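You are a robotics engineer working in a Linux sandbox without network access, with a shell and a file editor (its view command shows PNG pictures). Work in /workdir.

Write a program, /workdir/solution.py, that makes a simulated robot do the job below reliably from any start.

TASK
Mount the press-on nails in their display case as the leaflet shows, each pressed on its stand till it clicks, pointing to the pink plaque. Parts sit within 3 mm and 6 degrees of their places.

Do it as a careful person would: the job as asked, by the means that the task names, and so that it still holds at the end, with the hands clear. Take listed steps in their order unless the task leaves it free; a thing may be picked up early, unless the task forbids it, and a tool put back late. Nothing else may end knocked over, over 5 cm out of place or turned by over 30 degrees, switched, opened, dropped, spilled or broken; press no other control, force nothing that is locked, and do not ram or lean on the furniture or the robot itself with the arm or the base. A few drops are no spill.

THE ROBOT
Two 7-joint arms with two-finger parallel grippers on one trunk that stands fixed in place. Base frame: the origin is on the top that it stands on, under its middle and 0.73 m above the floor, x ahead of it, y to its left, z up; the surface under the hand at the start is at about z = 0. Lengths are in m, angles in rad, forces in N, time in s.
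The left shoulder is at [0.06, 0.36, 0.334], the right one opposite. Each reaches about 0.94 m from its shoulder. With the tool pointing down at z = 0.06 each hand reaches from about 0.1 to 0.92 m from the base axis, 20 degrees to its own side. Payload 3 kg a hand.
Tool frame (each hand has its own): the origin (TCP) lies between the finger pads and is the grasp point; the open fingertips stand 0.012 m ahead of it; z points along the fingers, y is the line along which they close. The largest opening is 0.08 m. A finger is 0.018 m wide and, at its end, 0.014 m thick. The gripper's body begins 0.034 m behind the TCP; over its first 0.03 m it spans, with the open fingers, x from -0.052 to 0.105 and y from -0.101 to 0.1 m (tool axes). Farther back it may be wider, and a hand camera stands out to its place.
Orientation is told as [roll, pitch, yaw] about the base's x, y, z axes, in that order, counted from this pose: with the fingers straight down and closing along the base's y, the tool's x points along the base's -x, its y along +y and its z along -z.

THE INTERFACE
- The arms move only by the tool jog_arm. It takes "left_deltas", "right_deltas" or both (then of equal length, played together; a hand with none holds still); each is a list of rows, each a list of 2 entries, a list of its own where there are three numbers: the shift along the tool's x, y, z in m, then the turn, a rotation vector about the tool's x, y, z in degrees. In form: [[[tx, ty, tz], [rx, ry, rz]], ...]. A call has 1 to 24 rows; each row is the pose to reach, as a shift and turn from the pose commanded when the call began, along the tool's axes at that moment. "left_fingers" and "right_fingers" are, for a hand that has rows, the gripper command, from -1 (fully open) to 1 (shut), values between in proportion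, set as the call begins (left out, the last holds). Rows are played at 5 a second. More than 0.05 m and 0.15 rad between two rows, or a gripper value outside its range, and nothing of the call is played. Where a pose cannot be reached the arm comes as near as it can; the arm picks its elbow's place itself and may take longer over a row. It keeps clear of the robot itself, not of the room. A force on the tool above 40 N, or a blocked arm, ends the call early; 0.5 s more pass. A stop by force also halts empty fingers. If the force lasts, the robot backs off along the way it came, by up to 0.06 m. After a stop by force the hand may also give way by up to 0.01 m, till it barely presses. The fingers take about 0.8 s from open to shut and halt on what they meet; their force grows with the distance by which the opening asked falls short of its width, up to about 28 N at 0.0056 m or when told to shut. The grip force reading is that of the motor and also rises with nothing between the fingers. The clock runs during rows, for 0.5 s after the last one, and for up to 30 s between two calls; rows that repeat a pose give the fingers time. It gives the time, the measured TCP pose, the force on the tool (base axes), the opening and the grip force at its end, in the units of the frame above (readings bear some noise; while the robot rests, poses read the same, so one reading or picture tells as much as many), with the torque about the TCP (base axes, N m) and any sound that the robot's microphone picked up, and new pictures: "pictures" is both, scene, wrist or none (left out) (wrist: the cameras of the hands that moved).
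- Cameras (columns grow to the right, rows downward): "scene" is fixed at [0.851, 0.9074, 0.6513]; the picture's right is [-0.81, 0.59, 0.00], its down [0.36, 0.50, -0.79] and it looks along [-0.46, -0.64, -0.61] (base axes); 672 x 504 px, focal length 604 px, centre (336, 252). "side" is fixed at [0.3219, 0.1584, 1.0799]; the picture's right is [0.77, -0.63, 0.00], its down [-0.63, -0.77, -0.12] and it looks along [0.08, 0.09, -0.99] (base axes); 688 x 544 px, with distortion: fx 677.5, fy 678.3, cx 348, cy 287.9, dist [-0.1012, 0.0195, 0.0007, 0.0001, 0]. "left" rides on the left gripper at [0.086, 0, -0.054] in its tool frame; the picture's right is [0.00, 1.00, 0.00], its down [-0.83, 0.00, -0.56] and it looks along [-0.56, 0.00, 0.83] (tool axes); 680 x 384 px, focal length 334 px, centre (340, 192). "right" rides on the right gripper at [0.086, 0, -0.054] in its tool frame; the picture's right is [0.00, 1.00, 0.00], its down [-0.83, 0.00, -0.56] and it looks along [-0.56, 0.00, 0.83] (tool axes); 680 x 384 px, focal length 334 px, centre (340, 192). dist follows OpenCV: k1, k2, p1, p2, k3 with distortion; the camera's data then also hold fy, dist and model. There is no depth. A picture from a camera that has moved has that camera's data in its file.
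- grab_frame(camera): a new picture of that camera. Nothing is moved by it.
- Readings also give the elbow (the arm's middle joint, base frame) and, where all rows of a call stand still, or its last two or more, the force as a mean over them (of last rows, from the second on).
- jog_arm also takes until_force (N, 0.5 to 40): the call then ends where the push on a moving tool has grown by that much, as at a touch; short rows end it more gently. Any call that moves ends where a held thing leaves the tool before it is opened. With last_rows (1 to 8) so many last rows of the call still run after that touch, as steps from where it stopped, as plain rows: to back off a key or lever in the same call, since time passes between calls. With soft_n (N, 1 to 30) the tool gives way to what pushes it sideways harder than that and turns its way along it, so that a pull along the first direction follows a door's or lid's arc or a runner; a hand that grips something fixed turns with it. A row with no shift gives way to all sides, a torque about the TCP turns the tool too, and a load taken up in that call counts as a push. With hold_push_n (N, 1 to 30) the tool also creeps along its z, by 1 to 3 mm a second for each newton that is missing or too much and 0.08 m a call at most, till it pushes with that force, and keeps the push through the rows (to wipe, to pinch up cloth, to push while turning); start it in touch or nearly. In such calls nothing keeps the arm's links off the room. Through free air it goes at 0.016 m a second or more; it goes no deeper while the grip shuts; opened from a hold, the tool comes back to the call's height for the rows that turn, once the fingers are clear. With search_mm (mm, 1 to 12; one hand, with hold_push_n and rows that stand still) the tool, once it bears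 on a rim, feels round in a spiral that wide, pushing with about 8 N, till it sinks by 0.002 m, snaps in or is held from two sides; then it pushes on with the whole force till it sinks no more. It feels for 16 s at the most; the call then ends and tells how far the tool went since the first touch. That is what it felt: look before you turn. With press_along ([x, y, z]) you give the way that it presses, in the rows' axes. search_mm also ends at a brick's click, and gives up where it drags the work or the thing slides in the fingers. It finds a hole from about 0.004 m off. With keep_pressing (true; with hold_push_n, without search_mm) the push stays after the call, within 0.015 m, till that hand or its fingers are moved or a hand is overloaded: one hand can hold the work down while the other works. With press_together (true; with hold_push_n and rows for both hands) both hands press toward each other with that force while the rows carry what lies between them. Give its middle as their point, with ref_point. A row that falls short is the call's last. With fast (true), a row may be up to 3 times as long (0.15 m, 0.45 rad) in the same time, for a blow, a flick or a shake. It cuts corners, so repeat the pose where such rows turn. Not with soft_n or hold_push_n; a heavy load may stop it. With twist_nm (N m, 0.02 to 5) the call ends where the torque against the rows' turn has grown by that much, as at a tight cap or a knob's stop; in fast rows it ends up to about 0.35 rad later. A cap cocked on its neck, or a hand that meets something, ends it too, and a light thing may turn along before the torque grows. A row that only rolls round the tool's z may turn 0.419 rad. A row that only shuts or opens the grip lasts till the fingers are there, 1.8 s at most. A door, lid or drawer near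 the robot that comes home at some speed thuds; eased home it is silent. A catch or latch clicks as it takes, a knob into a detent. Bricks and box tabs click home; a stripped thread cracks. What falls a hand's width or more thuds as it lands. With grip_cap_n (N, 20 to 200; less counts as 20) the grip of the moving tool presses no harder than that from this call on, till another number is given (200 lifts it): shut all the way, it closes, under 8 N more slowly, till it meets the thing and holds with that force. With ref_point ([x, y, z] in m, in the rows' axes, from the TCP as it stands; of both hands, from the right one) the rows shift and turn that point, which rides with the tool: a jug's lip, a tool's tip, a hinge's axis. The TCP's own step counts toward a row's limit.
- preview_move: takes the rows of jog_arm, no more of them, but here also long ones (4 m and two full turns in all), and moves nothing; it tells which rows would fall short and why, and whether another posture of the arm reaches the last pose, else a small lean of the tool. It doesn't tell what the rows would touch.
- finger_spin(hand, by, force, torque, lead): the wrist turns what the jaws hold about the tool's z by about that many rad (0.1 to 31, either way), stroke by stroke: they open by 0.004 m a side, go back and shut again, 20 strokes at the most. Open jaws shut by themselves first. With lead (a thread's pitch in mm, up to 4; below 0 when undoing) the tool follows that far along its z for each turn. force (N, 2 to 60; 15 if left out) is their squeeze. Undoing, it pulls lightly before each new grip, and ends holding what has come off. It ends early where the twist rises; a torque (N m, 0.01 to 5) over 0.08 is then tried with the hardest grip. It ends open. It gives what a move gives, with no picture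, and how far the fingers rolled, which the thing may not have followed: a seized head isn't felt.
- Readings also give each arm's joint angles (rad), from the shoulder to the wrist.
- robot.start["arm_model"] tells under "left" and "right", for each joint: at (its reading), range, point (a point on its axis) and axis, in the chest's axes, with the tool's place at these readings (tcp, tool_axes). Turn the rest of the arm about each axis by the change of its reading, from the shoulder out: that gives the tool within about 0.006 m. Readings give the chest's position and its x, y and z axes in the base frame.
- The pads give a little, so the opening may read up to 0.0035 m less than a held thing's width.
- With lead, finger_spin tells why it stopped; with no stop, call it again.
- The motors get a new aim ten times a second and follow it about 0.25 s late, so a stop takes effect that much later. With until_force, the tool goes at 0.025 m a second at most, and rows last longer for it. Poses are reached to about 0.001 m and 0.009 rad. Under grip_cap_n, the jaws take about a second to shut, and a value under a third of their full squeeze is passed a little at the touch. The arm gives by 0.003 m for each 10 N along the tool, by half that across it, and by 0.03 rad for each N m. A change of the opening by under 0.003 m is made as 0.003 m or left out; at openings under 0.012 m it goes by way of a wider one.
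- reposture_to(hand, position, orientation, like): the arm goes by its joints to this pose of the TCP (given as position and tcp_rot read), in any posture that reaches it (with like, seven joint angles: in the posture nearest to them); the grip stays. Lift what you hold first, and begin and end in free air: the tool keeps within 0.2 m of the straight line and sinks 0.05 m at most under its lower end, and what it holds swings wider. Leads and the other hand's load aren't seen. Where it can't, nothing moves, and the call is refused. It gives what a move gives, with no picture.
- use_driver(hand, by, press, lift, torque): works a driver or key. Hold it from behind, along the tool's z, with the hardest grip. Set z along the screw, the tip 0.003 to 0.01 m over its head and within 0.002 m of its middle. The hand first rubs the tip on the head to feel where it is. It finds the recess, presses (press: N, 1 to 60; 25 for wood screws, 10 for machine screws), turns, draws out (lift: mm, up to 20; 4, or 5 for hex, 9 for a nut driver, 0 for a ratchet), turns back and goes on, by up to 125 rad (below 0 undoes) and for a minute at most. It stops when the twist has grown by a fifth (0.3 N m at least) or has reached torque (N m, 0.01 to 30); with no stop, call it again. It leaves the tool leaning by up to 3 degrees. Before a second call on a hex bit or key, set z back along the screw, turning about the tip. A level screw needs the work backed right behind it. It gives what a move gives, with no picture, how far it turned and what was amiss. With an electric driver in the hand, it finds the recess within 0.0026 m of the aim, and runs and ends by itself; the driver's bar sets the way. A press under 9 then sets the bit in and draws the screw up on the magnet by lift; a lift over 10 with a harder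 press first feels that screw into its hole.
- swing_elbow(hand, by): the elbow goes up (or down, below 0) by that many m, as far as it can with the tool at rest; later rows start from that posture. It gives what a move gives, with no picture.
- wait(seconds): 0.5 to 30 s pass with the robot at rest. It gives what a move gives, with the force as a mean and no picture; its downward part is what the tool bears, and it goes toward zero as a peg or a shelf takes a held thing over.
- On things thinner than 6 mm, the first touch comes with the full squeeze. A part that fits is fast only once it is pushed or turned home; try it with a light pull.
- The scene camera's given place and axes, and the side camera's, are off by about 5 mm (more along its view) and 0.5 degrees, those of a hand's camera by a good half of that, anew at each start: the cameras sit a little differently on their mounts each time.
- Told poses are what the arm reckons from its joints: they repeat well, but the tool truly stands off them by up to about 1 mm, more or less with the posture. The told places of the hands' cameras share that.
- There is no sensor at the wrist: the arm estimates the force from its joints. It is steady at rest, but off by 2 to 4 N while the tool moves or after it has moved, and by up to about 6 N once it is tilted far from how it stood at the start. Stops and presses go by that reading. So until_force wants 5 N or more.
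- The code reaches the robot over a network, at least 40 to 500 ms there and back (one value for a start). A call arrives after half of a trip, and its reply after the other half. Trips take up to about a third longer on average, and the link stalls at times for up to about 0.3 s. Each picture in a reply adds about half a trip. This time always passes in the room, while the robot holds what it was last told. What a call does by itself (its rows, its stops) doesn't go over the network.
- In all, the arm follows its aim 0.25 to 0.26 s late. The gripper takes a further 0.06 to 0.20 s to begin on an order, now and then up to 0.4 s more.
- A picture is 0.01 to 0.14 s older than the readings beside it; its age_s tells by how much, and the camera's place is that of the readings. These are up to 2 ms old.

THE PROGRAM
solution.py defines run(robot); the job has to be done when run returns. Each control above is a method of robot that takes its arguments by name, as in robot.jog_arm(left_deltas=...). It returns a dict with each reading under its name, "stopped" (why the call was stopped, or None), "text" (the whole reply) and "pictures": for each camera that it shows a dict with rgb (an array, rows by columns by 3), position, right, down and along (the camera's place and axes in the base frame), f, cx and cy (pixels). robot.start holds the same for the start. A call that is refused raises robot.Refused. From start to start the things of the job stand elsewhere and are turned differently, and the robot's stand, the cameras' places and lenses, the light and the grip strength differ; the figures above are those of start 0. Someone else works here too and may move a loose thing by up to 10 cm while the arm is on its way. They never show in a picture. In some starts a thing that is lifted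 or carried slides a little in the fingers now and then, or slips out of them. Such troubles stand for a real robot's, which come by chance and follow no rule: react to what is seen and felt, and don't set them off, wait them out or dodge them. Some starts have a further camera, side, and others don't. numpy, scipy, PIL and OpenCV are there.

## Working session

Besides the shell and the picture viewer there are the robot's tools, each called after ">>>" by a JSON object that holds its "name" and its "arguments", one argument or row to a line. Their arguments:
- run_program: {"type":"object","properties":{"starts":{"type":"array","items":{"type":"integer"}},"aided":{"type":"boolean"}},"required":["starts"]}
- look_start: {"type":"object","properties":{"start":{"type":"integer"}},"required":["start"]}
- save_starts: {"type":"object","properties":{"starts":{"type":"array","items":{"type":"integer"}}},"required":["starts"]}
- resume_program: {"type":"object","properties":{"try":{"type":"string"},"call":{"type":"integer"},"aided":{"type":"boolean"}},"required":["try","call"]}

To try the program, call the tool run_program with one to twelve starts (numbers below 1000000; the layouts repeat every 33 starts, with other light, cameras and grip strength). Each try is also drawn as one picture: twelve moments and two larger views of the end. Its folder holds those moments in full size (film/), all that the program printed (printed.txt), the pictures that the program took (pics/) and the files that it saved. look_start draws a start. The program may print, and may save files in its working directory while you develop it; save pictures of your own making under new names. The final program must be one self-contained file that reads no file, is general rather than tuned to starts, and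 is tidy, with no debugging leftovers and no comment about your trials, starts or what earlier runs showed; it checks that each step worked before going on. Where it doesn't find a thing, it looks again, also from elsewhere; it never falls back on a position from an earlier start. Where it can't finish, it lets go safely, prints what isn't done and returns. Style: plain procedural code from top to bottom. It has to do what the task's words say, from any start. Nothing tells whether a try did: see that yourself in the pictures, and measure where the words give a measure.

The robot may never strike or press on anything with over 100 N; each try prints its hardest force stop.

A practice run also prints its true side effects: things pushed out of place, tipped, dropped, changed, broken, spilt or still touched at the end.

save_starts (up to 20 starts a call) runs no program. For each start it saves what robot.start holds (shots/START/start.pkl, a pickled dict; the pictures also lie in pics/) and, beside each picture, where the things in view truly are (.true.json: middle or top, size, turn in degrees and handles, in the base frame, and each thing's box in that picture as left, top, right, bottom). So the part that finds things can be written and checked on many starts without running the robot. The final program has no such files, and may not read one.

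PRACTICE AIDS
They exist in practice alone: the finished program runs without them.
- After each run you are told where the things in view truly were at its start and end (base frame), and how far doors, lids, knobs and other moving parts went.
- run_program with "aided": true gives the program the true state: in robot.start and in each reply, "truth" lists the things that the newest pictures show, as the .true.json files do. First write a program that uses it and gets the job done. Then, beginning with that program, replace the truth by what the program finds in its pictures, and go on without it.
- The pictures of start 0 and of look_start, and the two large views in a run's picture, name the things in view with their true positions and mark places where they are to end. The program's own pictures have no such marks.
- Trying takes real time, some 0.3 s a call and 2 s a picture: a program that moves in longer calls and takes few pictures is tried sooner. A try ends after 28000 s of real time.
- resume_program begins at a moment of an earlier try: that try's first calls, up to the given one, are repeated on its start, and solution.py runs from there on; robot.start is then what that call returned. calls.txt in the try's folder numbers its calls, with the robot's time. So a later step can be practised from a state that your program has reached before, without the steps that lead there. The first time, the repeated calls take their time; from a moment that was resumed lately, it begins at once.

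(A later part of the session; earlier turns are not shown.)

```bash
cd /workdir && cat src/d_move.py src/g_job.py | head -c 29500
```

```text
# ---------------------------------------------------------------- moving

def act(control, **arguments):
    """Call a control and keep track of the readings and of what is in the hand."""
    reply = getattr(state["robot"], control)(**arguments)
    state["reading"].update(reply)
    if "snap" in str(reply.get("heard")):
        state["clicked"].update(name for name in NAILS if name in state["placed"] or is_held(name))
    held = state["held"]
    if held:
        state["things"][held["name"]] = tool_of(held["hand"]) @ inverse(held["hold"])
        width = width_of(held["hand"])
        if width < held["asked"] + 0.0005 or "left the tool" in (reply.get("stopped") or ""):
            state["held"] = None
            state["aim"][held["hand"]] = tool_of(held["hand"])
            forget(held["name"])
            raise Trouble(f"the {held['name']} slipped out of the fingers")
        if abs(width - held["width"]) > 0.0015:
            held["tries"] = 0
    return reply


def is_held(name):
    return bool(state["held"]) and state["held"]["name"] == name


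def forget(name):
    """A thing is no longer where it was."""
    if name in state["things"]:
        state["last seen"][name] = state["things"].pop(name)
    state["placed"].pop(name, None)
    state["inspected"] = False


def bumped():
    """Something was in the way, so the cover, the one tall thing that is loose, may have been moved."""
    if not is_held("cover") and "cover" not in state["placed"]:
        forget("cover")


def carried_balls(hand):
    """Balls that fill the fingers and what they hold, in the tool's axes."""
    balls, held = finger_balls(width_of(hand)), state["held"]
    if not held or held["hand"] != hand:
        return balls
    low, high = points_of(held["name"]).min(0), points_of(held["name"]).max(0)
    middles = (low + high) / 2 + np.outer(np.linspace(-0.4, 0.4, 5), (high[0] - low[0], 0, 0))
    return np.vstack([balls, np.insert(placed(inverse(held["hold"]), middles), 3, math.hypot(*(high - low)[1:]) / 2, 1)])


def route(hand, goal):
    """Postures that lead to the goal clear of everything, by straight joint moves."""
    start, rng, held = joints_of(hand), state["rng"], state["held"]
    planes, carried = solids(without(state["things"], held and held["name"])), carried_balls(hand)

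    def spare(joints):
        tips, axes = link_frames(hand, joints)[6]
        load = distance_to(planes, tips[:, None] + carried[:, :3] @ axes.swapaxes(1, 2)) - carried[:, 3]
        room = np.minimum(room_gap(hand, joints, planes), load.min(1))
        return np.minimum(own_gap(hand, joints, joints_of(OTHER[hand])) - 0.04, room - 0.025)

    ends = np.array([start, goal])
    tight = np.minimum(spare(ends), 0) - 0.002
    edge = min(TABLE_EDGE + 0.08, *link_frames(hand, ends)[6][0] @ state["inward"]) - 0.01 if held else -9

    def is_clear(a, b):
        joints = np.linspace(a, b, int(np.abs(b - a).max() / 0.04) + 2)
        needed = np.minimum((tight + 0.04 * np.abs(joints[:, None] - ends).max(-1)).min(1), 0)
        tips = link_frames(hand, joints)[6][0]
        astray = np.linalg.norm(tips - np.linspace(tips[0], tips[-1], len(tips)), axis=1).max()
        return (astray < 0.17 and tips[:, 2].min() > tips[[0, -1], 2].min() - 0.035
                and (tips @ state["inward"]).min() > edge and (spare(joints) >= needed).all())

    if is_clear(start, goal):
        return [goal]
    for spread in (0.15, 0.3, 0.6, 1.0):
        via = start + rng.uniform(-0.2, 1.2, (1500, 1)).clip(0, 1) * (goal - start) + rng.normal(0, spread, (1500, 7))
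        via[::2, [2, 4]] *= 0.3
        via[::2, 5] = math.pi - via[::2, 1] - via[::2, 3]
        via = via[((via > LOW + 0.05) & (via < HIGH - 0.05)).all(1)]
        nodes = np.vstack([ends, via[(spare(via) > 0.005) & (link_frames(hand, via)[6][0][:, 2] > 0.11)][:90]])
        tips, axes = link_frames(hand, nodes)[6]
        cost = np.linalg.norm(nodes[:, None] - nodes, axis=-1) + 2 + axes[:, 2, 2] + 3 * tips[:, 2]
        checked = set()
        for _ in range(400):
            before = dijkstra(cost, indices=0, return_predecessors=True)[1]
            if before[1] < 0:
                break
            chain = [1]
            while chain[0]:
                chain.insert(0, before[chain[0]])
            for a, b in zip(chain, chain[1:]):
                if (a, b) not in checked and not is_clear(nodes[a], nodes[b]):
                    cost[a, b] = cost[b, a] = 0
                    break
                checked.add((a, b))
            else:
                return list(nodes[chain[1:]])
    state["failed"].append((hand, pose_from(*link_frames(hand, goal)[6])))
    raise Trouble(f"there is no clear way for the {hand} arm")


def travel(hand, goal):
    """Take the arm through free air into a posture, once the other arm is folded away."""
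    other = OTHER[hand]
    if np.abs(joints_of(other) - rest_posture(other)).max() > 0.3:
        follow_route(other, rest_posture(other))
    follow_route(hand, goal)


def follow_route(hand, goal):
    """A leg that the robot refuses is gone in halves."""
    legs = route(hand, goal)
    while legs:
        tool = pose_from(*link_frames(hand, legs[0])[6])
        try:
            reply = act("reposture_to", hand=hand, position=tool[:3, 3].tolist(), like=legs[0].tolist(),
                        orientation=Rotation.from_matrix((tool @ DOWNWARD)[:3, :3]).as_euler("xyz").tolist())
        except state["robot"].Refused:
            if np.abs(legs[0] - joints_of(hand)).max() > 0.4 and len(legs) < 12:
                legs.insert(0, (legs[0] + joints_of(hand)) / 2)
            else:
                move(hand, tool)
                legs.pop(0)
            continue
        state["aim"][hand] = tool_of(hand) if reply["stopped"] else tool
        if reply["stopped"]:
            bumped()
            raise Trouble(f"the {hand} arm was stopped on its way: {reply['stopped']}")
        legs.pop(0)


def jog(hand, *poses, step=0.02, opening=None, **options):
    """Lead the tool straight through some poses and let it come to rest, or stop where the options say."""
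    aim = state["aim"][hand]
    rows = []
    for start, end in zip((aim,) + poses, poses):
        change = between(start, end)
        count = int(max(np.linalg.norm(change[:3]) / step, np.linalg.norm(change[3:]) / 0.1)) + 1
        rows += [between(aim, start @ nudge(change * (row + 1) / count)) for row in range(count)]
    rows = [[row[:3].tolist(), np.degrees(row[3:]).tolist()] for row in rows + rows[-1:]]
    if opening is not None:
        options[hand + "_fingers"] = float(np.clip(1 - opening / 0.04, -1, 1))
    reply = act("jog_arm", **{hand + "_deltas": rows}, **options)
    state["aim"][hand] = tool_of(hand) if reply["stopped"] or "out of reach" in reply["text"] else poses[-1]
    return reply


def move(hand, *poses, **options):
    """Jog through free air, and make sure of getting there."""
    reply = jog(hand, *poses, **options)
    if difference(tool_of(hand), poses[-1]) > 0.004:
        state["failed"].append((hand, poses[-1]))
        if reply["stopped"]:
            bumped()
        raise Trouble(f"the {hand} hand fell short: {reply['stopped'] or 'out of reach'}")


def touch_down(hand, depth, force=6):
    """Sink slowly till the tool meets something, by this depth at most; tells whether it did."""
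    goal = at(z=-depth) @ state["aim"][hand]
    reply = jog(hand, goal, step=max(0.0015, depth / 22), until_force=force)
    if "out of reach" in reply["text"] and not reply["stopped"] and difference(tool_of(hand), goal) > 0.007:
        state["failed"].append((hand, goal))
        raise Trouble(f"the {hand} hand can't get low enough")
    return bool(reply["stopped"])


def set_fingers(hand, opening):
    jog(hand, state["aim"][hand], opening=opening)


def rise(hand, height):
    """Go straight up till the tool is at least this high."""
    if tool_of(hand)[2, 3] < height - 0.005:
        jog(hand, at(z=height - state["aim"][hand][2, 3]) @ state["aim"][hand])


def home_in(hand, pose, along, across):
    """The joints stick, so go up and come down again till the tool is this close to a pose, along the fingers and across."""
    for _ in range(6):
        off = between(tool_of(hand), pose)
        if abs(off[1]) < across and math.hypot(off[0], off[2] / 2) < along:
            return
        aim = state["aim"][hand] @ nudge(0.8 * off)
        move(hand, at(z=0.006) @ aim, aim, step=0.003)


# ---------------------------------------------------------------- handling things

def close_on(hand, name, stepwise):
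    """Shut the fingers on a thing and give the opening asked; on a nail no further than needed, lest they ride up on it."""
    least = width_across(name) - 0.007 if name in NAILS else 0
    for asked in [*np.arange(width_of(hand) - 0.011, least + 0.003, -0.0035)] * stepwise + [least]:
        set_fingers(hand, asked)
        if width_of(hand) > asked + 0.0015:
            break
    return asked


def grip(plan):
    """Close the fingers on a thing as planned; tells whether it lay where the plan has it."""
    name, hand, hold, things = plan["name"], plan["hand"], plan["hold"], state["things"]
    log("plan", name, hand, "cost %.1f" % plan["cost"], "lean %.2f" % math.asin((plan["pose"] @ hold)[2, 0]))
    things[name] = plan["pose"]
    state["fumbles"][name] += 1
    learn_camera(hand)
    travel(hand, plan["joints"])
    set_fingers(hand, plan["opening"])
    views = [look(hand)]
    tool = confirm(name, views) @ hold
    if difference(tool, plan["pose"] @ hold) > 0.015:
        return False
    move(hand, at(z=0.06) @ tool, at(z=0.035 if name in (*STANDS, "cover") else 0.02) @ tool, until_force=12)
    pose = confirm(name, views + [look(hand)])
    if difference(pose @ hold, tool) > 0.008:
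        return False
    tool = pose @ hold
    if plan["rough"] or name in NAILS and not is_perched(pose):
        move(hand, at(z=0.008) @ tool, step=0.005, until_force=12)
        if not touch_down(hand, 0.018):
            raise Trouble(f"there is nothing under the {name}")
    else:
        move(hand, at(z=0.015) @ tool, tool, step=0.005, until_force=12)
        if name in NAILS:
            home_in(hand, tool, 0.0008, 0.00025)
    log("before grip", between(tool_of(hand), tool))
    plan["asked"] = close_on(hand, name, plan["rough"] and name in NAILS)
    log("after grip", between(tool_of(hand), tool), width_of(hand), "asked", plan["asked"], "rough" * plan["rough"])
    if width_of(hand) < plan["asked"] + 0.0015 or not (plan["rough"] or -0.0045 < width_of(hand) - width_across(name) < 0.002):
        set_fingers(hand, plan["opening"])
        forget(name)
        raise Trouble(f"the fingers didn't get the {name}")
    state["fumbles"][name] = 0
    return True


def pick(plan, tries=0):
    """Take a thing up, for so many tries at its place in the base; tells whether it is in the hand."""
    name, hand, things = plan["name"], plan["hand"], state["things"]
    if not grip(plan):
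        return False
    if name in NAILS and is_on_rib(things[name]):
        rib = inverse(things["rack"]) @ things[name]
        state["free ribs"].append(rib)
        state["rib way"] = rib[:3, 1]
    hold = inverse(things[name]) @ tool_of(hand)
    hold = hold @ at(y=inverse(hold)[1, 3])
    state["held"] = {"hand": hand, "name": name, "opening": plan["opening"], "hold": hold, "as taken": hold,
                     "rest": things[name], "tries": tries, "asked": plan["asked"], "width": width_of(hand)}
    aim = state["aim"][hand]
    move(hand, at(z=0.012) @ aim, step=0.004)
    jog(hand, HOVER @ aim)
    return True


def carry(goals):
    """Bring the held thing above the handiest of some goals, and give that goal."""
    held = state["held"]
    planes = obstacles(held["name"], goals[0], state["things"])
    cost, joints, goal = cheapest(held["hand"], goals, held["hold"], planes, held["opening"] - 0.002)
    log("carry cost %.1f" % cost)
    if joints is None:
        held["tries"] = 0
        raise Trouble(f"the place for the {held['name']} is out of reach")
    travel(held["hand"], joints)
    return goal


def let_go(hand):
    state["held"] = None
    set_fingers(hand, min(width_of(hand) + 0.008, 0.08))
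    move(hand, at(z=0.02) @ state["aim"][hand], step=0.005)
    jog(hand, at(z=0.07) @ state["aim"][hand])


def table_goals(name, posture, turns=12):
    """Poses in which a thing can be left on the table in some posture."""
    return [goal for spot in free_spots(name, 0.14 if name == "cover" else 0.07)
            for goal in turned(spot @ grounded(name, posture), turns)]


def set_down(goals=None):
    """Leave the held thing on the table, as it was taken if no goals are given, and look at it anew."""
    held = state["held"]
    hand, name = held["hand"], held["name"]
    goal = carry(goals or table_goals(name, held["rest"]))
    move(hand, at(z=0.05) @ goal @ held["hold"], until_force=12)
    if not touch_down(hand, 0.028):
        touch_down(hand, 0.03)
    state["things"][name] = goal
    state["held"] = None
    forget(name)
    let_go(hand)


def hand_over():
    """Pass the held nail to the other hand, which takes it from its top side."""
    held = state["held"]
    hand, other, name = held["hand"], OTHER[held["hand"]], held["name"]
    giving, waiting, ends = plan_meeting(hand, name, held["hold"])
    set_fingers(other, 0.042)
    travel(hand, giving)
    follow_route(other, waiting)
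    check_hold(look(hand))
    tool = state["things"][name] @ ends
    try:
        move(other, tool @ at(z=-0.03), tool, step=0.01, until_force=12)
        set_fingers(other, 0.0256)
        log("hand over", between(tool_of(other), tool), width_of(other))
        if not 0.0263 < width_of(other) < 0.03:
            raise Trouble(f"the {other} hand didn't get the {name} nail")
        state["held"] = dict(held, hand=other, hold=ends, opening=0.042, rest=np.eye(4), asked=0.0256, width=width_of(other))
    finally:
        empty = OTHER[state["held"]["hand"]] if state["held"] else other
        set_fingers(empty, width_of(empty) + 0.012)
        jog(empty, state["aim"][empty] @ at(z=-0.09))


def fetch(name):
    """Get a fallen thing out of a tight spot into the open, by any grip."""
    things, state["fumbles"][name] = state["things"], 0
    plan = plan_transfer(name, table_goals(name, things[name]), things, np.inf if has_fallen(name) else 0, rough_holds)
    if plan["cost"] == np.inf:
        raise Trouble(f"the {name} is out of reach")
    if pick(plan):
        set_down()


def set_upright(name):
    """Turn a fallen nail over between the hands, or raise a fallen stand so far that it tips onto its foot when let go."""
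    goals = table_goals(name, at(pitch=0.42) if name in STANDS else state["things"][name])
    plan = plan_transfer(name, goals, state["things"])
    if (plan["cost"] > 9 and make_way(name, goals, plan["cost"])) or not pick(plan):
        return
    if name in NAILS:
        hand_over()
    set_down(goals if name in STANDS else None)


def slide(plan):
    """Slide the base or the rack over the table."""
    name, hand = plan["name"], plan["hand"]
    if not grip(plan):
        return
    change, before, start = plan["goal"] @ inverse(state["things"][name]), tool_of(hand), state["aim"][hand]
    end = pose_from((*(change @ start)[:2, 3], start[2, 3]), turn(2, yaw_of(change)) @ start[:3, :3])
    jog(hand, end, step=0.007, until_force=15)
    state["things"].update(moved_to(name, tool_of(hand) @ inverse(before) @ state["things"][name]))
    let_go(hand)


def make_way(name, goals, cost):
    """Move the cover, the rack or the thing itself, if that makes its way to the goals easier; tells whether it did."""
    things, best, limit = state["things"], None, min(cost, 30)
    changes = [(name, table_goals(name, things[name], 1 if len(alike(name, things[name])) > 2 else 6))]
    if name != "cover" and plan_transfer(name, goals, without(things, "cover"), limit - 1)["cost"] < limit:
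        changes.insert(0, ("cover", table_goals("cover", things["cover"])))
    if name in NAILS and is_on_rib(things[name]) and state["free ribs"]:
        changes.insert(0, ("rack", small_shifts("rack")))
    for mover, poses in changes:
        handling, weight = 3 if mover in NAILS else 1, 1 if mover == name else 1 / 3
        for pose in poses:
            after = plan_transfer(name, goals, moved_to(mover, pose), limit - handling)["cost"] + handling
            if after < limit:
                plan = plan_transfer(mover, alike(mover, pose), things, (limit - after) / weight)
                if plan["cost"] < np.inf:
                    best, limit = plan, after + weight * plan["cost"]
    log("make way", name, "%.1f -> %.1f" % (cost, limit), best and best["name"])
    if best is None and cost < np.inf:
        return False
    if best is None:
        fetch(name)
    elif best["name"] == "rack":
        slide(best)
    elif pick(best):
        set_down(alike(best["name"], best["goal"]))
    return True


def arrange_base():
    """Slide the empty base a little if that makes its holes much easier to reach."""
    def toil(base, limit):
        things = {**without(state["things"], "cover", *STANDS), "base": base}
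        things.update({name: base @ seat(index) for index, name in enumerate(STANDS)})
        total = 0
        for name in ("red", "green", "blue", "purple", "white"):
            goal = base @ place_of(name)
            planes = obstacles(name, goal, things)
            place_only = min(extra + reach(hand, goal @ hold, planes, opening - 0.002)[0]
                             for extra, hold, opening in holds(name, goal, planes) for hand in SIDE)
            total += min(plan_transfer(name, [goal], things, 7)["cost"], 7 + min(place_only, 20))
            if total > limit:
                break
        return total

    things = state["things"]
    best, limit = None, toil(things["base"], np.inf) - 5
    log("base awkwardness %.1f" % (limit + 5))
    for pose in small_shifts("base") if limit > 12 else []:
        after = toil(pose, limit)
        if after < limit:
            plan = plan_transfer("base", [pose], things, 3 * (limit - after))
            if plan["cost"] < np.inf:
                best, limit = plan, after + plan["cost"] / 3
    log("base then %.1f" % limit, best is not None)
    if best:
        slide(best)
    state["base arranged"] = not best or difference(things["base"], best["goal"]) < 0.01


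# ---------------------------------------------------------------- the job

def line_up(name, place):
    """Bring the held part just above its place; gives the place and the tool's pose for it."""
    held, things = state["held"], state["things"]
    hand = held["hand"]
    goal = carry(alike(name, things["base"] @ place))
    place, planned = inverse(things["base"]) @ goal, goal @ held["hold"]
    views = [look(hand)]
    check_hold(views[0])
    tool = confirm("base", views) @ place @ held["hold"]
    if difference(tool, planned) > 0.02:
        raise Trouble("the base or the hold isn't as planned")
    move(hand, at(z=0.07) @ tool, at(z=0.058 if name == "cover" else 0.025) @ tool, until_force=12)
    views.append(look(hand))
    check_hold(views[1])
    tool = confirm("base", views) @ place @ held["hold"]
    if name == "cover":
        move(hand, at(z=0.055) @ tool, at(z=0.016) @ tool, step=0.005, until_force=8)
    move(hand, at(z=0.017) @ tool, at(z=0.0105) @ tool, step=0.004, until_force=8)
    home_in(hand, at(z=0.0105) @ tool, 0.0004, 0.0004)
    return place, tool


def sink_in(hand, tool):
    """Lower the held part till it rests in its place; where it lands on an edge, try a little aside."""
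    above = state["aim"][hand]
    shifts = sorted(itertools.product(range(-4, 5), (-1, 0, 1)), key=lambda shift: math.hypot(0.6 * shift[0], shift[1]))
    for shift in shifts[:19 if is_held("cover") else 11 if state["held"]["name"] in STANDS else 1]:
        if any(shift):
            aside = at(*turn(2, yaw_of(tool)) @ (*shift, 0) * 0.001) @ above
            move(hand, above, at(z=0.003) @ aside, aside, step=0.003)
        touch_down(hand, 0.0145, 5)
        log("lowered", shift, between(tool_of(hand), tool))
        if tool_of(hand)[2, 3] < tool[2, 3] + 0.0032:
            return
    state["held"]["tries"] -= 1
    raise Trouble(f"the {state['held']['name']} doesn't go in")


def install(name, place):
    """Put the held part in its place."""
    hand = state["held"]["hand"]
    place, tool = line_up(name, place)
    sink_in(hand, tool)
    state["placed"][name] = place
    let_go(hand)
    review(hand, name)


def review(hand, name):
    """Look at the base and at the part that was just set in it."""
    note("base", state["things"]["base"])
    views = [look(hand)]
    confirm("base", views)
    check_placed(name, views)


def press_on(name):
    """Press a nail onto its stand with the shut fingertips, harder and harder, till it clicks."""
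    things = state["things"]
    plan = plan_transfer(name, [things[name]], things, manner=touches)
    if plan["cost"] == np.inf:
        raise Trouble(f"the {name} nail is out of reach")
    hand = plan["hand"]
    log("press plan", name, hand, "cost %.1f" % plan["cost"], "lean %.2f" % math.asin(plan["hold"][2, 0]), "yaw %.0f" % math.degrees(yaw_of(plan["hold"])))
    learn_camera(hand)
    travel(hand, plan["joints"])
    set_fingers(hand, 0)
    tool = confirm("base", [look(hand)]) @ place_of(name) @ plan["hold"]
    move(hand, at(z=0.05) @ tool, at(z=0.01) @ tool, until_force=8)
    home_in(hand, at(z=0.01) @ tool, 0.0006, 0.0008)
    touch_down(hand, 0.014, 5)
    touching = aim = state["aim"][hand]
    while name not in state["clicked"] and state["reading"][hand + "_wrist_force"][2] < 31 and aim[2, 3] > touching[2, 3] - 0.025:
        aim = at(*0.5 * (touching - tool_of(hand))[:2, 3], -0.0022) @ aim
        stopped = jog(hand, aim)["stopped"]
        log("press", between(tool_of(hand), tool), state["reading"][hand + "_wrist_force"], name in state["clicked"])
        if stopped or tool_of(hand)[2, 3] < tool[2, 3] - 0.004:
            break
    jog(hand, touching, at(z=0.01) @ touching, step=0.004)
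    jog(hand, HOVER @ touching)
    set_fingers(hand, 0.03)
    if name not in state["clicked"]:
        forget(name)
        raise Trouble(f"the {name} nail didn't click")
    review(hand, name)
    state["inspected"] &= name != NAILS[-1]


def steps_left():
    """The leaflet's steps that aren't done: what each is called, the parts that would do, and their place."""
    loose = [name for name in STANDS if name not in state["placed"]]
    return ([(f"stand in hole {index + 1}", loose, seat(index)) for index in range(5) if stand_in(index) is None]
            + [(name + " nail" * (name in NAILS), [name], place_of(name))
               for name in (*NAILS, "cover") if name not in state["placed"] or name not in {*state["clicked"], "cover"}])


def work_on(names, place):
    """Do the next thing that brings one of these parts to a place in the base."""
    things, held = state["things"], state["held"]
    goals = alike(names[0], things["base"] @ place)
    if held:
        if held["name"] in names and held["tries"] > 0:
            install(held["name"], place)
        else:
            set_down()
        return
    if names[0] in state["placed"]:
        press_on(names[0])
        return
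    fallen = [name for name in names if not is_upright(things[name]) or has_fallen(name) and state["fumbles"][name] > 2]
    names = [name for name in names if name not in fallen]
    if fallen and (not names or state["setbacks"] < 5):
        (fetch if state["fumbles"][fallen[0]] > 2 else set_upright)(fallen[0])
        return
    plan = {"cost": np.inf}
    for name in sorted(names, key=lambda name: apart(things[name], goals[0])):
        plan = min(plan, plan_transfer(name, goals, things, plan["cost"] - 0.5), key=lambda option: option["cost"])
    if plan["cost"] > 5 and make_way(plan.get("name", names[0]), goals, plan["cost"]):
        return
    pick(plan, 3)


def back_off():
    """Bring the hands up into free air."""
    for hand in SIDE:
        rise(hand, 0.16 if is_held("cover") else 0.12)


def begin(robot):
    """The hands start over the work, so the wall is on the side away from them."""
    side = 1 if robot.start["left_position"][1] + robot.start["right_position"][1] > 0 else -1
    state.update({"robot": robot, "reading": dict(robot.start), "near": "left" if side > 0 else "right",
                  "along": np.array([1, side, 0]) / math.sqrt(2), "inward": np.array([1, -side, 0]) / math.sqrt(2),
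                  "things": {}, "last seen": {}, "home": {}, "placed": {}, "held": None, "clicked": set(),
                  "askew": [], "fumbles": collections.Counter(), "mistaken": [], "setbacks": 0, "free ribs": [], "base arranged": False, "inspected": True, "failed": [], "rng": np.random.default_rng(0),
                  "mount": {hand: CAMERA for hand in SIDE}, "calibrated": set(),
                  "table tint": {hand: np.float32([0.22, 0.03, 4.8]) for hand in SIDE}})
    state["aim"] = {hand: tool_of(hand) for hand in SIDE}


def finish():
    """Leave the hands empty and clear of everything."""
    try:
        back_off()
        if state["held"]:
            set_down()
    except Trouble as trouble:
        print(trouble)
    if state["held"]:
        hand = state["held"]["hand"]
        state["held"] = None
        while tool_of(hand)[2, 3] > 0.02 and not jog(hand, at(z=-0.03) @ state["aim"][hand], step=0.002, until_force=6)["stopped"]:
            pass
        set_fingers(hand, min(width_of(hand) + 0.008, 0.08))
    for hand in SIDE:
        rise(hand, 0.2)


def run(robot):
    begin(robot)
    for hand in SIDE:
        rise(hand, 0.34)
    effort = {}
    while steps_left():
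        step, names, place = steps_left()[0]
        if step not in effort:
            state["setbacks"] = 0
        effort[step] = effort.get(step, 0) + 1
        if effort[step] > 40:
            break
        try:
            back_off()
            find_missing()
            if not state["base arranged"]:
                arrange_base()
            elif state["placed"] and not state["inspected"] and not state["held"]:
                inspect_base()
            else:
                work_on(names, place)
        except Trouble as trouble:
            print(f"{step}: {trouble}")
            log("TROUBLE", step, trouble)
            state["setbacks"] += 1
            if state["held"]:
                state["held"]["tries"] -= 1
            effort[step] += 9 if str(trouble).startswith("can't find") else 1
    finish()
    if steps_left():
        print("Not done: " + ", ".join(step for step, _, _ in steps_left()))
```

```bash
cd /workdir && cat src/d_move.py src/g_job.py | tail -c +29501
```

```text
(no output)
```

```bash
cd /workdir && cat src/f_find.py
```

```text
# ---------------------------------------------------------------- finding things

def look(hand):
    return make_view(act("grab_frame", camera=hand)["pictures"][hand], hand)


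def view_from(hand, target, distance, leans=(0.59, 0.4, 0.2), yaws=np.arange(0, 6.2, math.pi / 6)):
    """Look at a point from the handiest posture; gives a list with that view, or an empty one."""
    held = state["held"]
    planes, options = solids(without(state["things"], held and held["name"])), []
    for yaw in yaws:
        for rank, lean in enumerate(leans):
            tool = at(*target, yaw, lean) @ DOWNWARD @ at(*-placed(CAMERA, (0, 0, distance)))
            if ball_gap([tool], carried_balls(hand), planes) > 0.02:
                options += [(cost + 0.4 * rank + 0.15 * np.linalg.norm(joints - joints_of(hand)), joints)
                            for joints, cost in zip(*usable_postures(hand, tool, planes))]
    if not options:
        return []
    travel(hand, min(options, key=lambda option: option[0])[1])
    return [look(hand)]


def learn_camera(hand):
    """Look at the fingers at several openings, over the table."""
    for along in (0.65, 0.4, 0.15):
        if hand in state["calibrated"] or state["held"]:
            return
        views = view_from(hand, room_point(along * (1 if hand == state["near"] else 0.6), 0.05), 0.44)
        for opening in (0.012, 0.03):
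            set_fingers(hand, opening)
            views.append(look(hand))
        state["mount"][hand] = CAMERA
        if calibrate(hand, views) > 0.4:
            state["calibrated"].add(hand)
        set_fingers(hand, 0.08)


def looking_hand():
    """The hand to look with, its camera ready."""
    hand = state["held"]["hand"] if state["held"] else state["near"]
    learn_camera(hand)
    if not state["held"] and width_of(hand) < 0.07:
        set_fingers(hand, 0.08)
    return hand


def looks_of(name):
    """A thing's shape as it shows close up: the cover's rim, a stand down to its hole, the base with what is in it."""
    if name == "cover":
        return COVER_RIM
    if name in STANDS and name in state["placed"]:
        return [part("gold", rings((0.011, 0.0075)))] + shape_of(name)[1:]
    if name != "base":
        return shape_of(name)
    inside = without(state["placed"], "cover")
    holes = [hole for index, hole in enumerate(shape_of(name)[3:]) if stand_in(index) is None]
    return shape_of(name)[:3] + holes + [part(tint, placed(place, points)) for other, place in inside.items()
                                         for tint, points, _ in looks_of(other)]


def stand_in(index):
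    """The stand that is seated in a hole."""
    return next((name for name, place in state["placed"].items() if name in STANDS and apart(place, seat(index)) < 0.01), None)


def note(name, pose):
    """Take down where a thing is; what is set in the base goes with it."""
    state["things"][name] = pose
    if name == "base":
        state["things"].update({other: pose @ place for other, place in state["placed"].items()})


def play_of(name, pose, shift):
    """How far a resting thing may be from where it is thought to be, as shifts and turns in its own axes."""
    if name in STANDS:
        return [shift, shift, 0.0005, 0, 0, 0] if is_upright(pose) else [0.001, shift, shift, 40 * shift, 0.05, 0]
    if name in NAILS:
        return [shift, shift, 0.0005, 0.003, 0.003, 30 * shift]
    return [shift, shift, 0.0005, 0.002, 0.002, 5 * shift]


def rivals(name, pose):
    """The poses for which this one is easily taken."""
    if name in NAILS and not is_perched(pose):
        return turned(pose, 2) + turned(pose @ at(pitch=math.pi), 2)
    return turned(pose, 2 if name in ("leaflet", *NAILS) else 1)


def guesses(name, views, middle, radius):
    """The likely poses of a thing near a point, in all the ways in which it may rest."""
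    things, fell = state["things"], name in state["last seen"]
    shape = shape_of(name) if name == "cover" else looks_of(name)
    rests = [at(z=ON_RIB if name in NAILS else 0)]
    if name in NAILS and fell:
        rests += [at(z=0.003), at(z=0.071)]
    if name in STANDS and fell:
        rests += [LYING, at(z=0.016) @ LYING]
    found = [(score, pose, rest) for rest in rests for pose, score in search(views, shape, rest, middle, radius, 1 + 2 * fell)]
    log("guesses", name, ["%.2f" % entry[0] for entry in found])
    ground = solids({other: things[other] for other in ("leaflet", "base", "rack", "cover") if other in things})
    poses = [things["base"] @ place_of(name)] if name in NAILS and fell and "base" in things else []
    for score, pose, rest in found:
        if score > max(0.18, 0.7 * max(entry[0] for entry in found)):
            if name in NAILS and not fell or is_on_rib(pose):
                poses.append(pose)
            if fell and name in NAILS + STANDS:
                floor = floor_under(placed(pose, (0, 0, 0.015 * (name in STANDS))) + (0, 0, 0.04), ground)
                poses.append(at(z=floor + (0.003 if name in NAILS else 0 if is_upright(pose) else LYING[2, 3]) - pose[2, 3]) @ pose)
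            elif name not in NAILS:
                poses += turned(pose, 2 if name == "base" else 1)
    return poses


def uncluttered(name, views):
    """The views without the things that could be taken for this one or that hide it."""
    others = ["leaflet"] + (["base"] if name == "cover" else [*STANDS] if name in STANDS else [])
    others += [other for other in NAILS + STANDS if is_held(other)]
    views = hiding(views, *(other for other in others if other != name))
    for view, rib in itertools.product(views, free_ribs(state["things"]) if name == "white" else ()):
        blank_out(view, placed(rib, RIB))
    return views


def is_face_up(name, views, pose):
    """Only a nail's top side has a pattern on it."""
    middle = [[x * width_across(name) * np.interp(y, (-0.012, -0.004), (0.05, 0.25)), y, 0.002]
              for y in np.linspace(-0.012, 0.01, 23) for x in np.linspace(-1, 1, 7)]
    tint = shape_of(name)[0][0]
    return all(np.percentile(sample(view["tints"][tint], project(view, placed(pose, middle))[None]), 8) < 0.25 for view in views)


def mistakes(name, pose):
    """How often a thing was thought to be at this place and wasn't."""
    return min(2, sum(other == name and apart(pose, place) < 0.012 for other, place in state["mistaken"]))


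def best_fit(name, views, shape, poses, shift, reaches):
    """Fit a thing from several poses and their rivals; gives the best agreement and its pose."""
    fits = [fit(views, shape, guess, play_of(name, guess, shift), reaches) for pose in poses for guess in rivals(name, pose)]
    log("fits", name, ["%.2f" % agreement(views, shape, pose) for pose in fits])
    fits = sorted(((agreement(views, shape, pose) - 0.1 * mistakes(name, pose), pose) for pose in fits), key=lambda entry: -entry[0])
    if not fits:
        return 0, None
    share, best = fits[0]
    if name in NAILS and not is_perched(best):
        face_up = is_face_up(name, views, best)
        best = next((pose for _, pose in fits if (pose[2, 2] > 0) == face_up and apart(pose, best) < 0.01), best)
    return share, best


def find(name, views, middle, radius):
    """Look for a thing near a point in views from above."""
    views = uncluttered(name, views)
    if name in STANDS and name not in state["last seen"]:
        views = hiding(views, "rack")
    least = 0.08 if name == "cover" else 0.2
    if name == "white" and name in state["last seen"]:
        views, least = hiding(views, "base"), 0.35
    shift, reaches = (0.03, (60, 40, 40, 25, 25, 12, 8, 5, 3)) if name == "leaflet" else (0.006, (12, 8, 5, 3, 3))
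    shape = shape_of(name) if name == "cover" else looks_of(name)
    share, pose = best_fit(name, views, shape, guesses(name, views, middle, radius), shift, reaches)
    if share > least:
        note(name, pose)
        before = state["last seen"].get(name, pose)
        state["home"][name] = pose @ inverse(before) @ state["home"].get(name, before)
        log("found", name, error=(name, pose))


def missing():
    return [name for name in ("leaflet", "base", "rack", "cover", *STANDS, *NAILS) if name not in state["things"]]


def survey(hand, offset):
    """Look over the whole table for the things whose places aren't known."""
    things, views = state["things"], []
    for along, inward in ((0.68, -0.07), (0.68, 0.18), (0.4, 0.18), (0.12, 0.18), (0.12, -0.07), (0.4, -0.07)):
        views += view_from(hand, room_point(along + offset[0], inward + offset[1]), 0.44)
    if "leaflet" not in things:
        facing = math.atan2(state["inward"][1], state["inward"][0]) + np.array([0, -0.3, 0.3])
        views += view_from(hand, room_point(0.45 + offset[0], 0.42, 0.1), 0.5, (0, -0.2, 0.2), facing)
    for name in missing():
        if name == "leaflet":
            find(name, views, room_point(0.45, 0.45), 0.25)
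        elif name not in NAILS or name in state["last seen"]:
            find(name, views, room_point(0.42, 0.08), 0.56)
        elif "rack" in things:
            find(name, views, things["rack"][:3, 3], 0.09)


def find_nearby(name):
    """Look for a thing round the place where it was last seen."""
    middle = state["last seen"][name][:3, 3] * (1, 1, 0)
    views = views_round(middle, 0.3)
    if views:
        find(name, views, middle, 0.2)


def find_missing():
    """Look for what isn't known, at last everywhere and from other sides; a small thing that has strayed gets a second look."""
    things, lost = state["things"], [name for name in missing() if name in state["last seen"]]
    for name in lost:
        find_nearby(name)
    for offset in ((0, 0), (0.1, -0.07), (-0.1, 0.05)):
        if missing():
            survey(looking_hand(), offset)
    for name in lost:
        if name in things and has_fallen(name) and apart(things[name], state["last seen"][name]) > 0.06:
            forget(name)
            find_nearby(name)
            if name not in things:
                state["mistaken"].append((name, state["last seen"][name]))
    if missing():
        raise Trouble("can't find the " + ", ".join(missing()))


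def confirm(name, views):
    """Fit a thing anew to one close view or two; raises Trouble if it isn't there."""
    views, guess, shape = uncluttered(name, views), state["things"][name], looks_of(name)
    shift, reaches = 0.004 / len(views), (20, 12, 8, 5, 3, 3, 2, 2, 2)[2 * len(views) - 2:]
    share, pose = best_fit(name, views, shape, [guess], shift, reaches)
    if name == "base" and len(views) == 1:
        rival_share, rival = best_fit(name, views, shape, [guess @ at(PITCH), guess @ at(-PITCH)], shift, reaches)
        pose = rival if rival_share > share + 0.12 else pose
    share = agreement(views[-1:], shape[2:] if name == "cover" and len(views) > 1 else shape, pose)
    log("confirm", name, "agreement %.2f" % share, "moved", between(guess, pose), error=(name, pose))
    if share < (0.15 if is_held("cover") or "cover" in state["placed"] or has_fallen(name) else 0.28):
        if name in NAILS and is_on_rib(guess):
            forget("rack")
        if has_fallen(name):
            state["mistaken"].append((name, guess))
        forget(name)
        raise Trouble(f"the {name} isn't where it was")
    note(name, pose)
    return pose


def sits_askew(name, view, guess, level_share):
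    """Whether the held nail fits the picture far better when it is tilted."""
    for pitch, roll in ((0, 0), (0.3, 0), (-0.3, 0), (0, 0.3), (0, -0.3)):
        pose = fit([view], shape_of(name), guess @ at(pitch=pitch, roll=roll), [0.0003, 0.001, 0.001, 0.15, 0.15, 0.05],
                   (10, 6, 4, 3, 2, 2, 2))
        if (agreement([view], shape_of(name), pose) > max(level_share + 0.14, 0.45)
                and np.linalg.norm(between(guess, pose)[3:5]) > 0.15):
            return True
    return False


def check_hold(view):
    """See how the held thing sits between the fingers, where it may have slid or swung."""
    held = state["held"]
    name, guess = held["name"], view["tool"] @ inverse(held["as taken"])
    play = ([0.0003, 0.0002, 0.003, 0.005, 0.005, 0] if name in STANDS else
            [0.0003, 0.0008, 0.002, 0.02, 0.01, 0.05] if name in NAILS else [0.003, 0.0003, 0.003, 0.002, 0.05, 0.005])
    fits = [fit([view], looks_of(name), at(z=-sunk) @ guess, play, (10, 6, 4, 3, 2, 2, 2)) for sunk in (0, 0.005, 0.01, 0.015)]
    shares = [agreement([view], looks_of(name), pose) for pose in fits]
    pose = fits[np.argmax(shares - 0.03 * np.arange(4))]
    log("in hand", name, "agreement %.2f %.2f" % (shares[0], max(shares[1:])), "moved", between(guess, pose), error=(name, pose))
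    if name in NAILS and state["askew"].count(name) < 2 and sits_askew(name, view, guess, max(shares)):
        state["askew"].append(name)
        held["tries"] = 0
        raise Trouble(f"the {name} nail sits askew in the fingers")
    if max(shares) > 0.25:
        held["hold"] = inverse(pose) @ view["tool"]
        state["things"][name] = pose
    elif name == "cover":
        raise Trouble("the cover has shifted in the fingers")


def views_round(point, distance):
    """Two views of a point from above, from different sides."""
    hand = looking_hand()
    return [view for side in (1, -1) for view in view_from(hand, point + side * 0.2 * distance * state["along"], distance)]


def views_across(point, distance):
    """Slanting views of a point over the base from its front and its back, in which the nails stand out against the table."""
    hand, yaw = looking_hand(), yaw_of(state["things"]["base"])
    views = [view for side in (1, -1) for view in
             view_from(hand, point, distance, (-0.2, 0, 0.2), yaw + side * math.pi / 2 + np.array([0, 0.4, -0.4, 0.8, -0.8]))]
    return views or views_round(point, distance)


def is_in_place(name, views):
    """Whether the pictures show a part where it was set."""
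    expected, shape = state["things"][name], shape_of(name) if name == "cover" else looks_of(name)
    pose = fit(views, shape, expected, [0.003, 0.003, 0.0003, 0.005, 0.005, 0.1 * (name not in STANDS)], (10, 6, 4, 3, 2, 2))
    share, off = agreement(views, shape, pose), between(expected, pose)
    log("placed", name, "agreement %.2f" % share, off, error=(name, expected))
    return share > 0.22 and np.linalg.norm(off[:2]) < 0.003 and abs(off[5]) < 0.1


def check_placed(name, views):
    """Make sure that a part sits in its place; in case of doubt, look again from close by."""
    if views and is_in_place(name, views):
        return
    views = (views_across if name in NAILS else views_round)(state["things"][name][:3, 3], 0.2)
    confirm("base", views)
    if not is_in_place(name, views):
        forget(name)
        raise Trouble(f"the {name} isn't in its place")


def inspect_base():
    """Make sure that everything that was set in the base is still there."""
    views = views_round(placed(state["things"]["base"], (0, 0, 0.03)), 0.26)
    confirm("base", views)
    for index, nail in enumerate(NAILS):
        if stand_in(index):
            check_placed(nail if nail in state["placed"] else stand_in(index), views)
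    state["inspected"] = True
```

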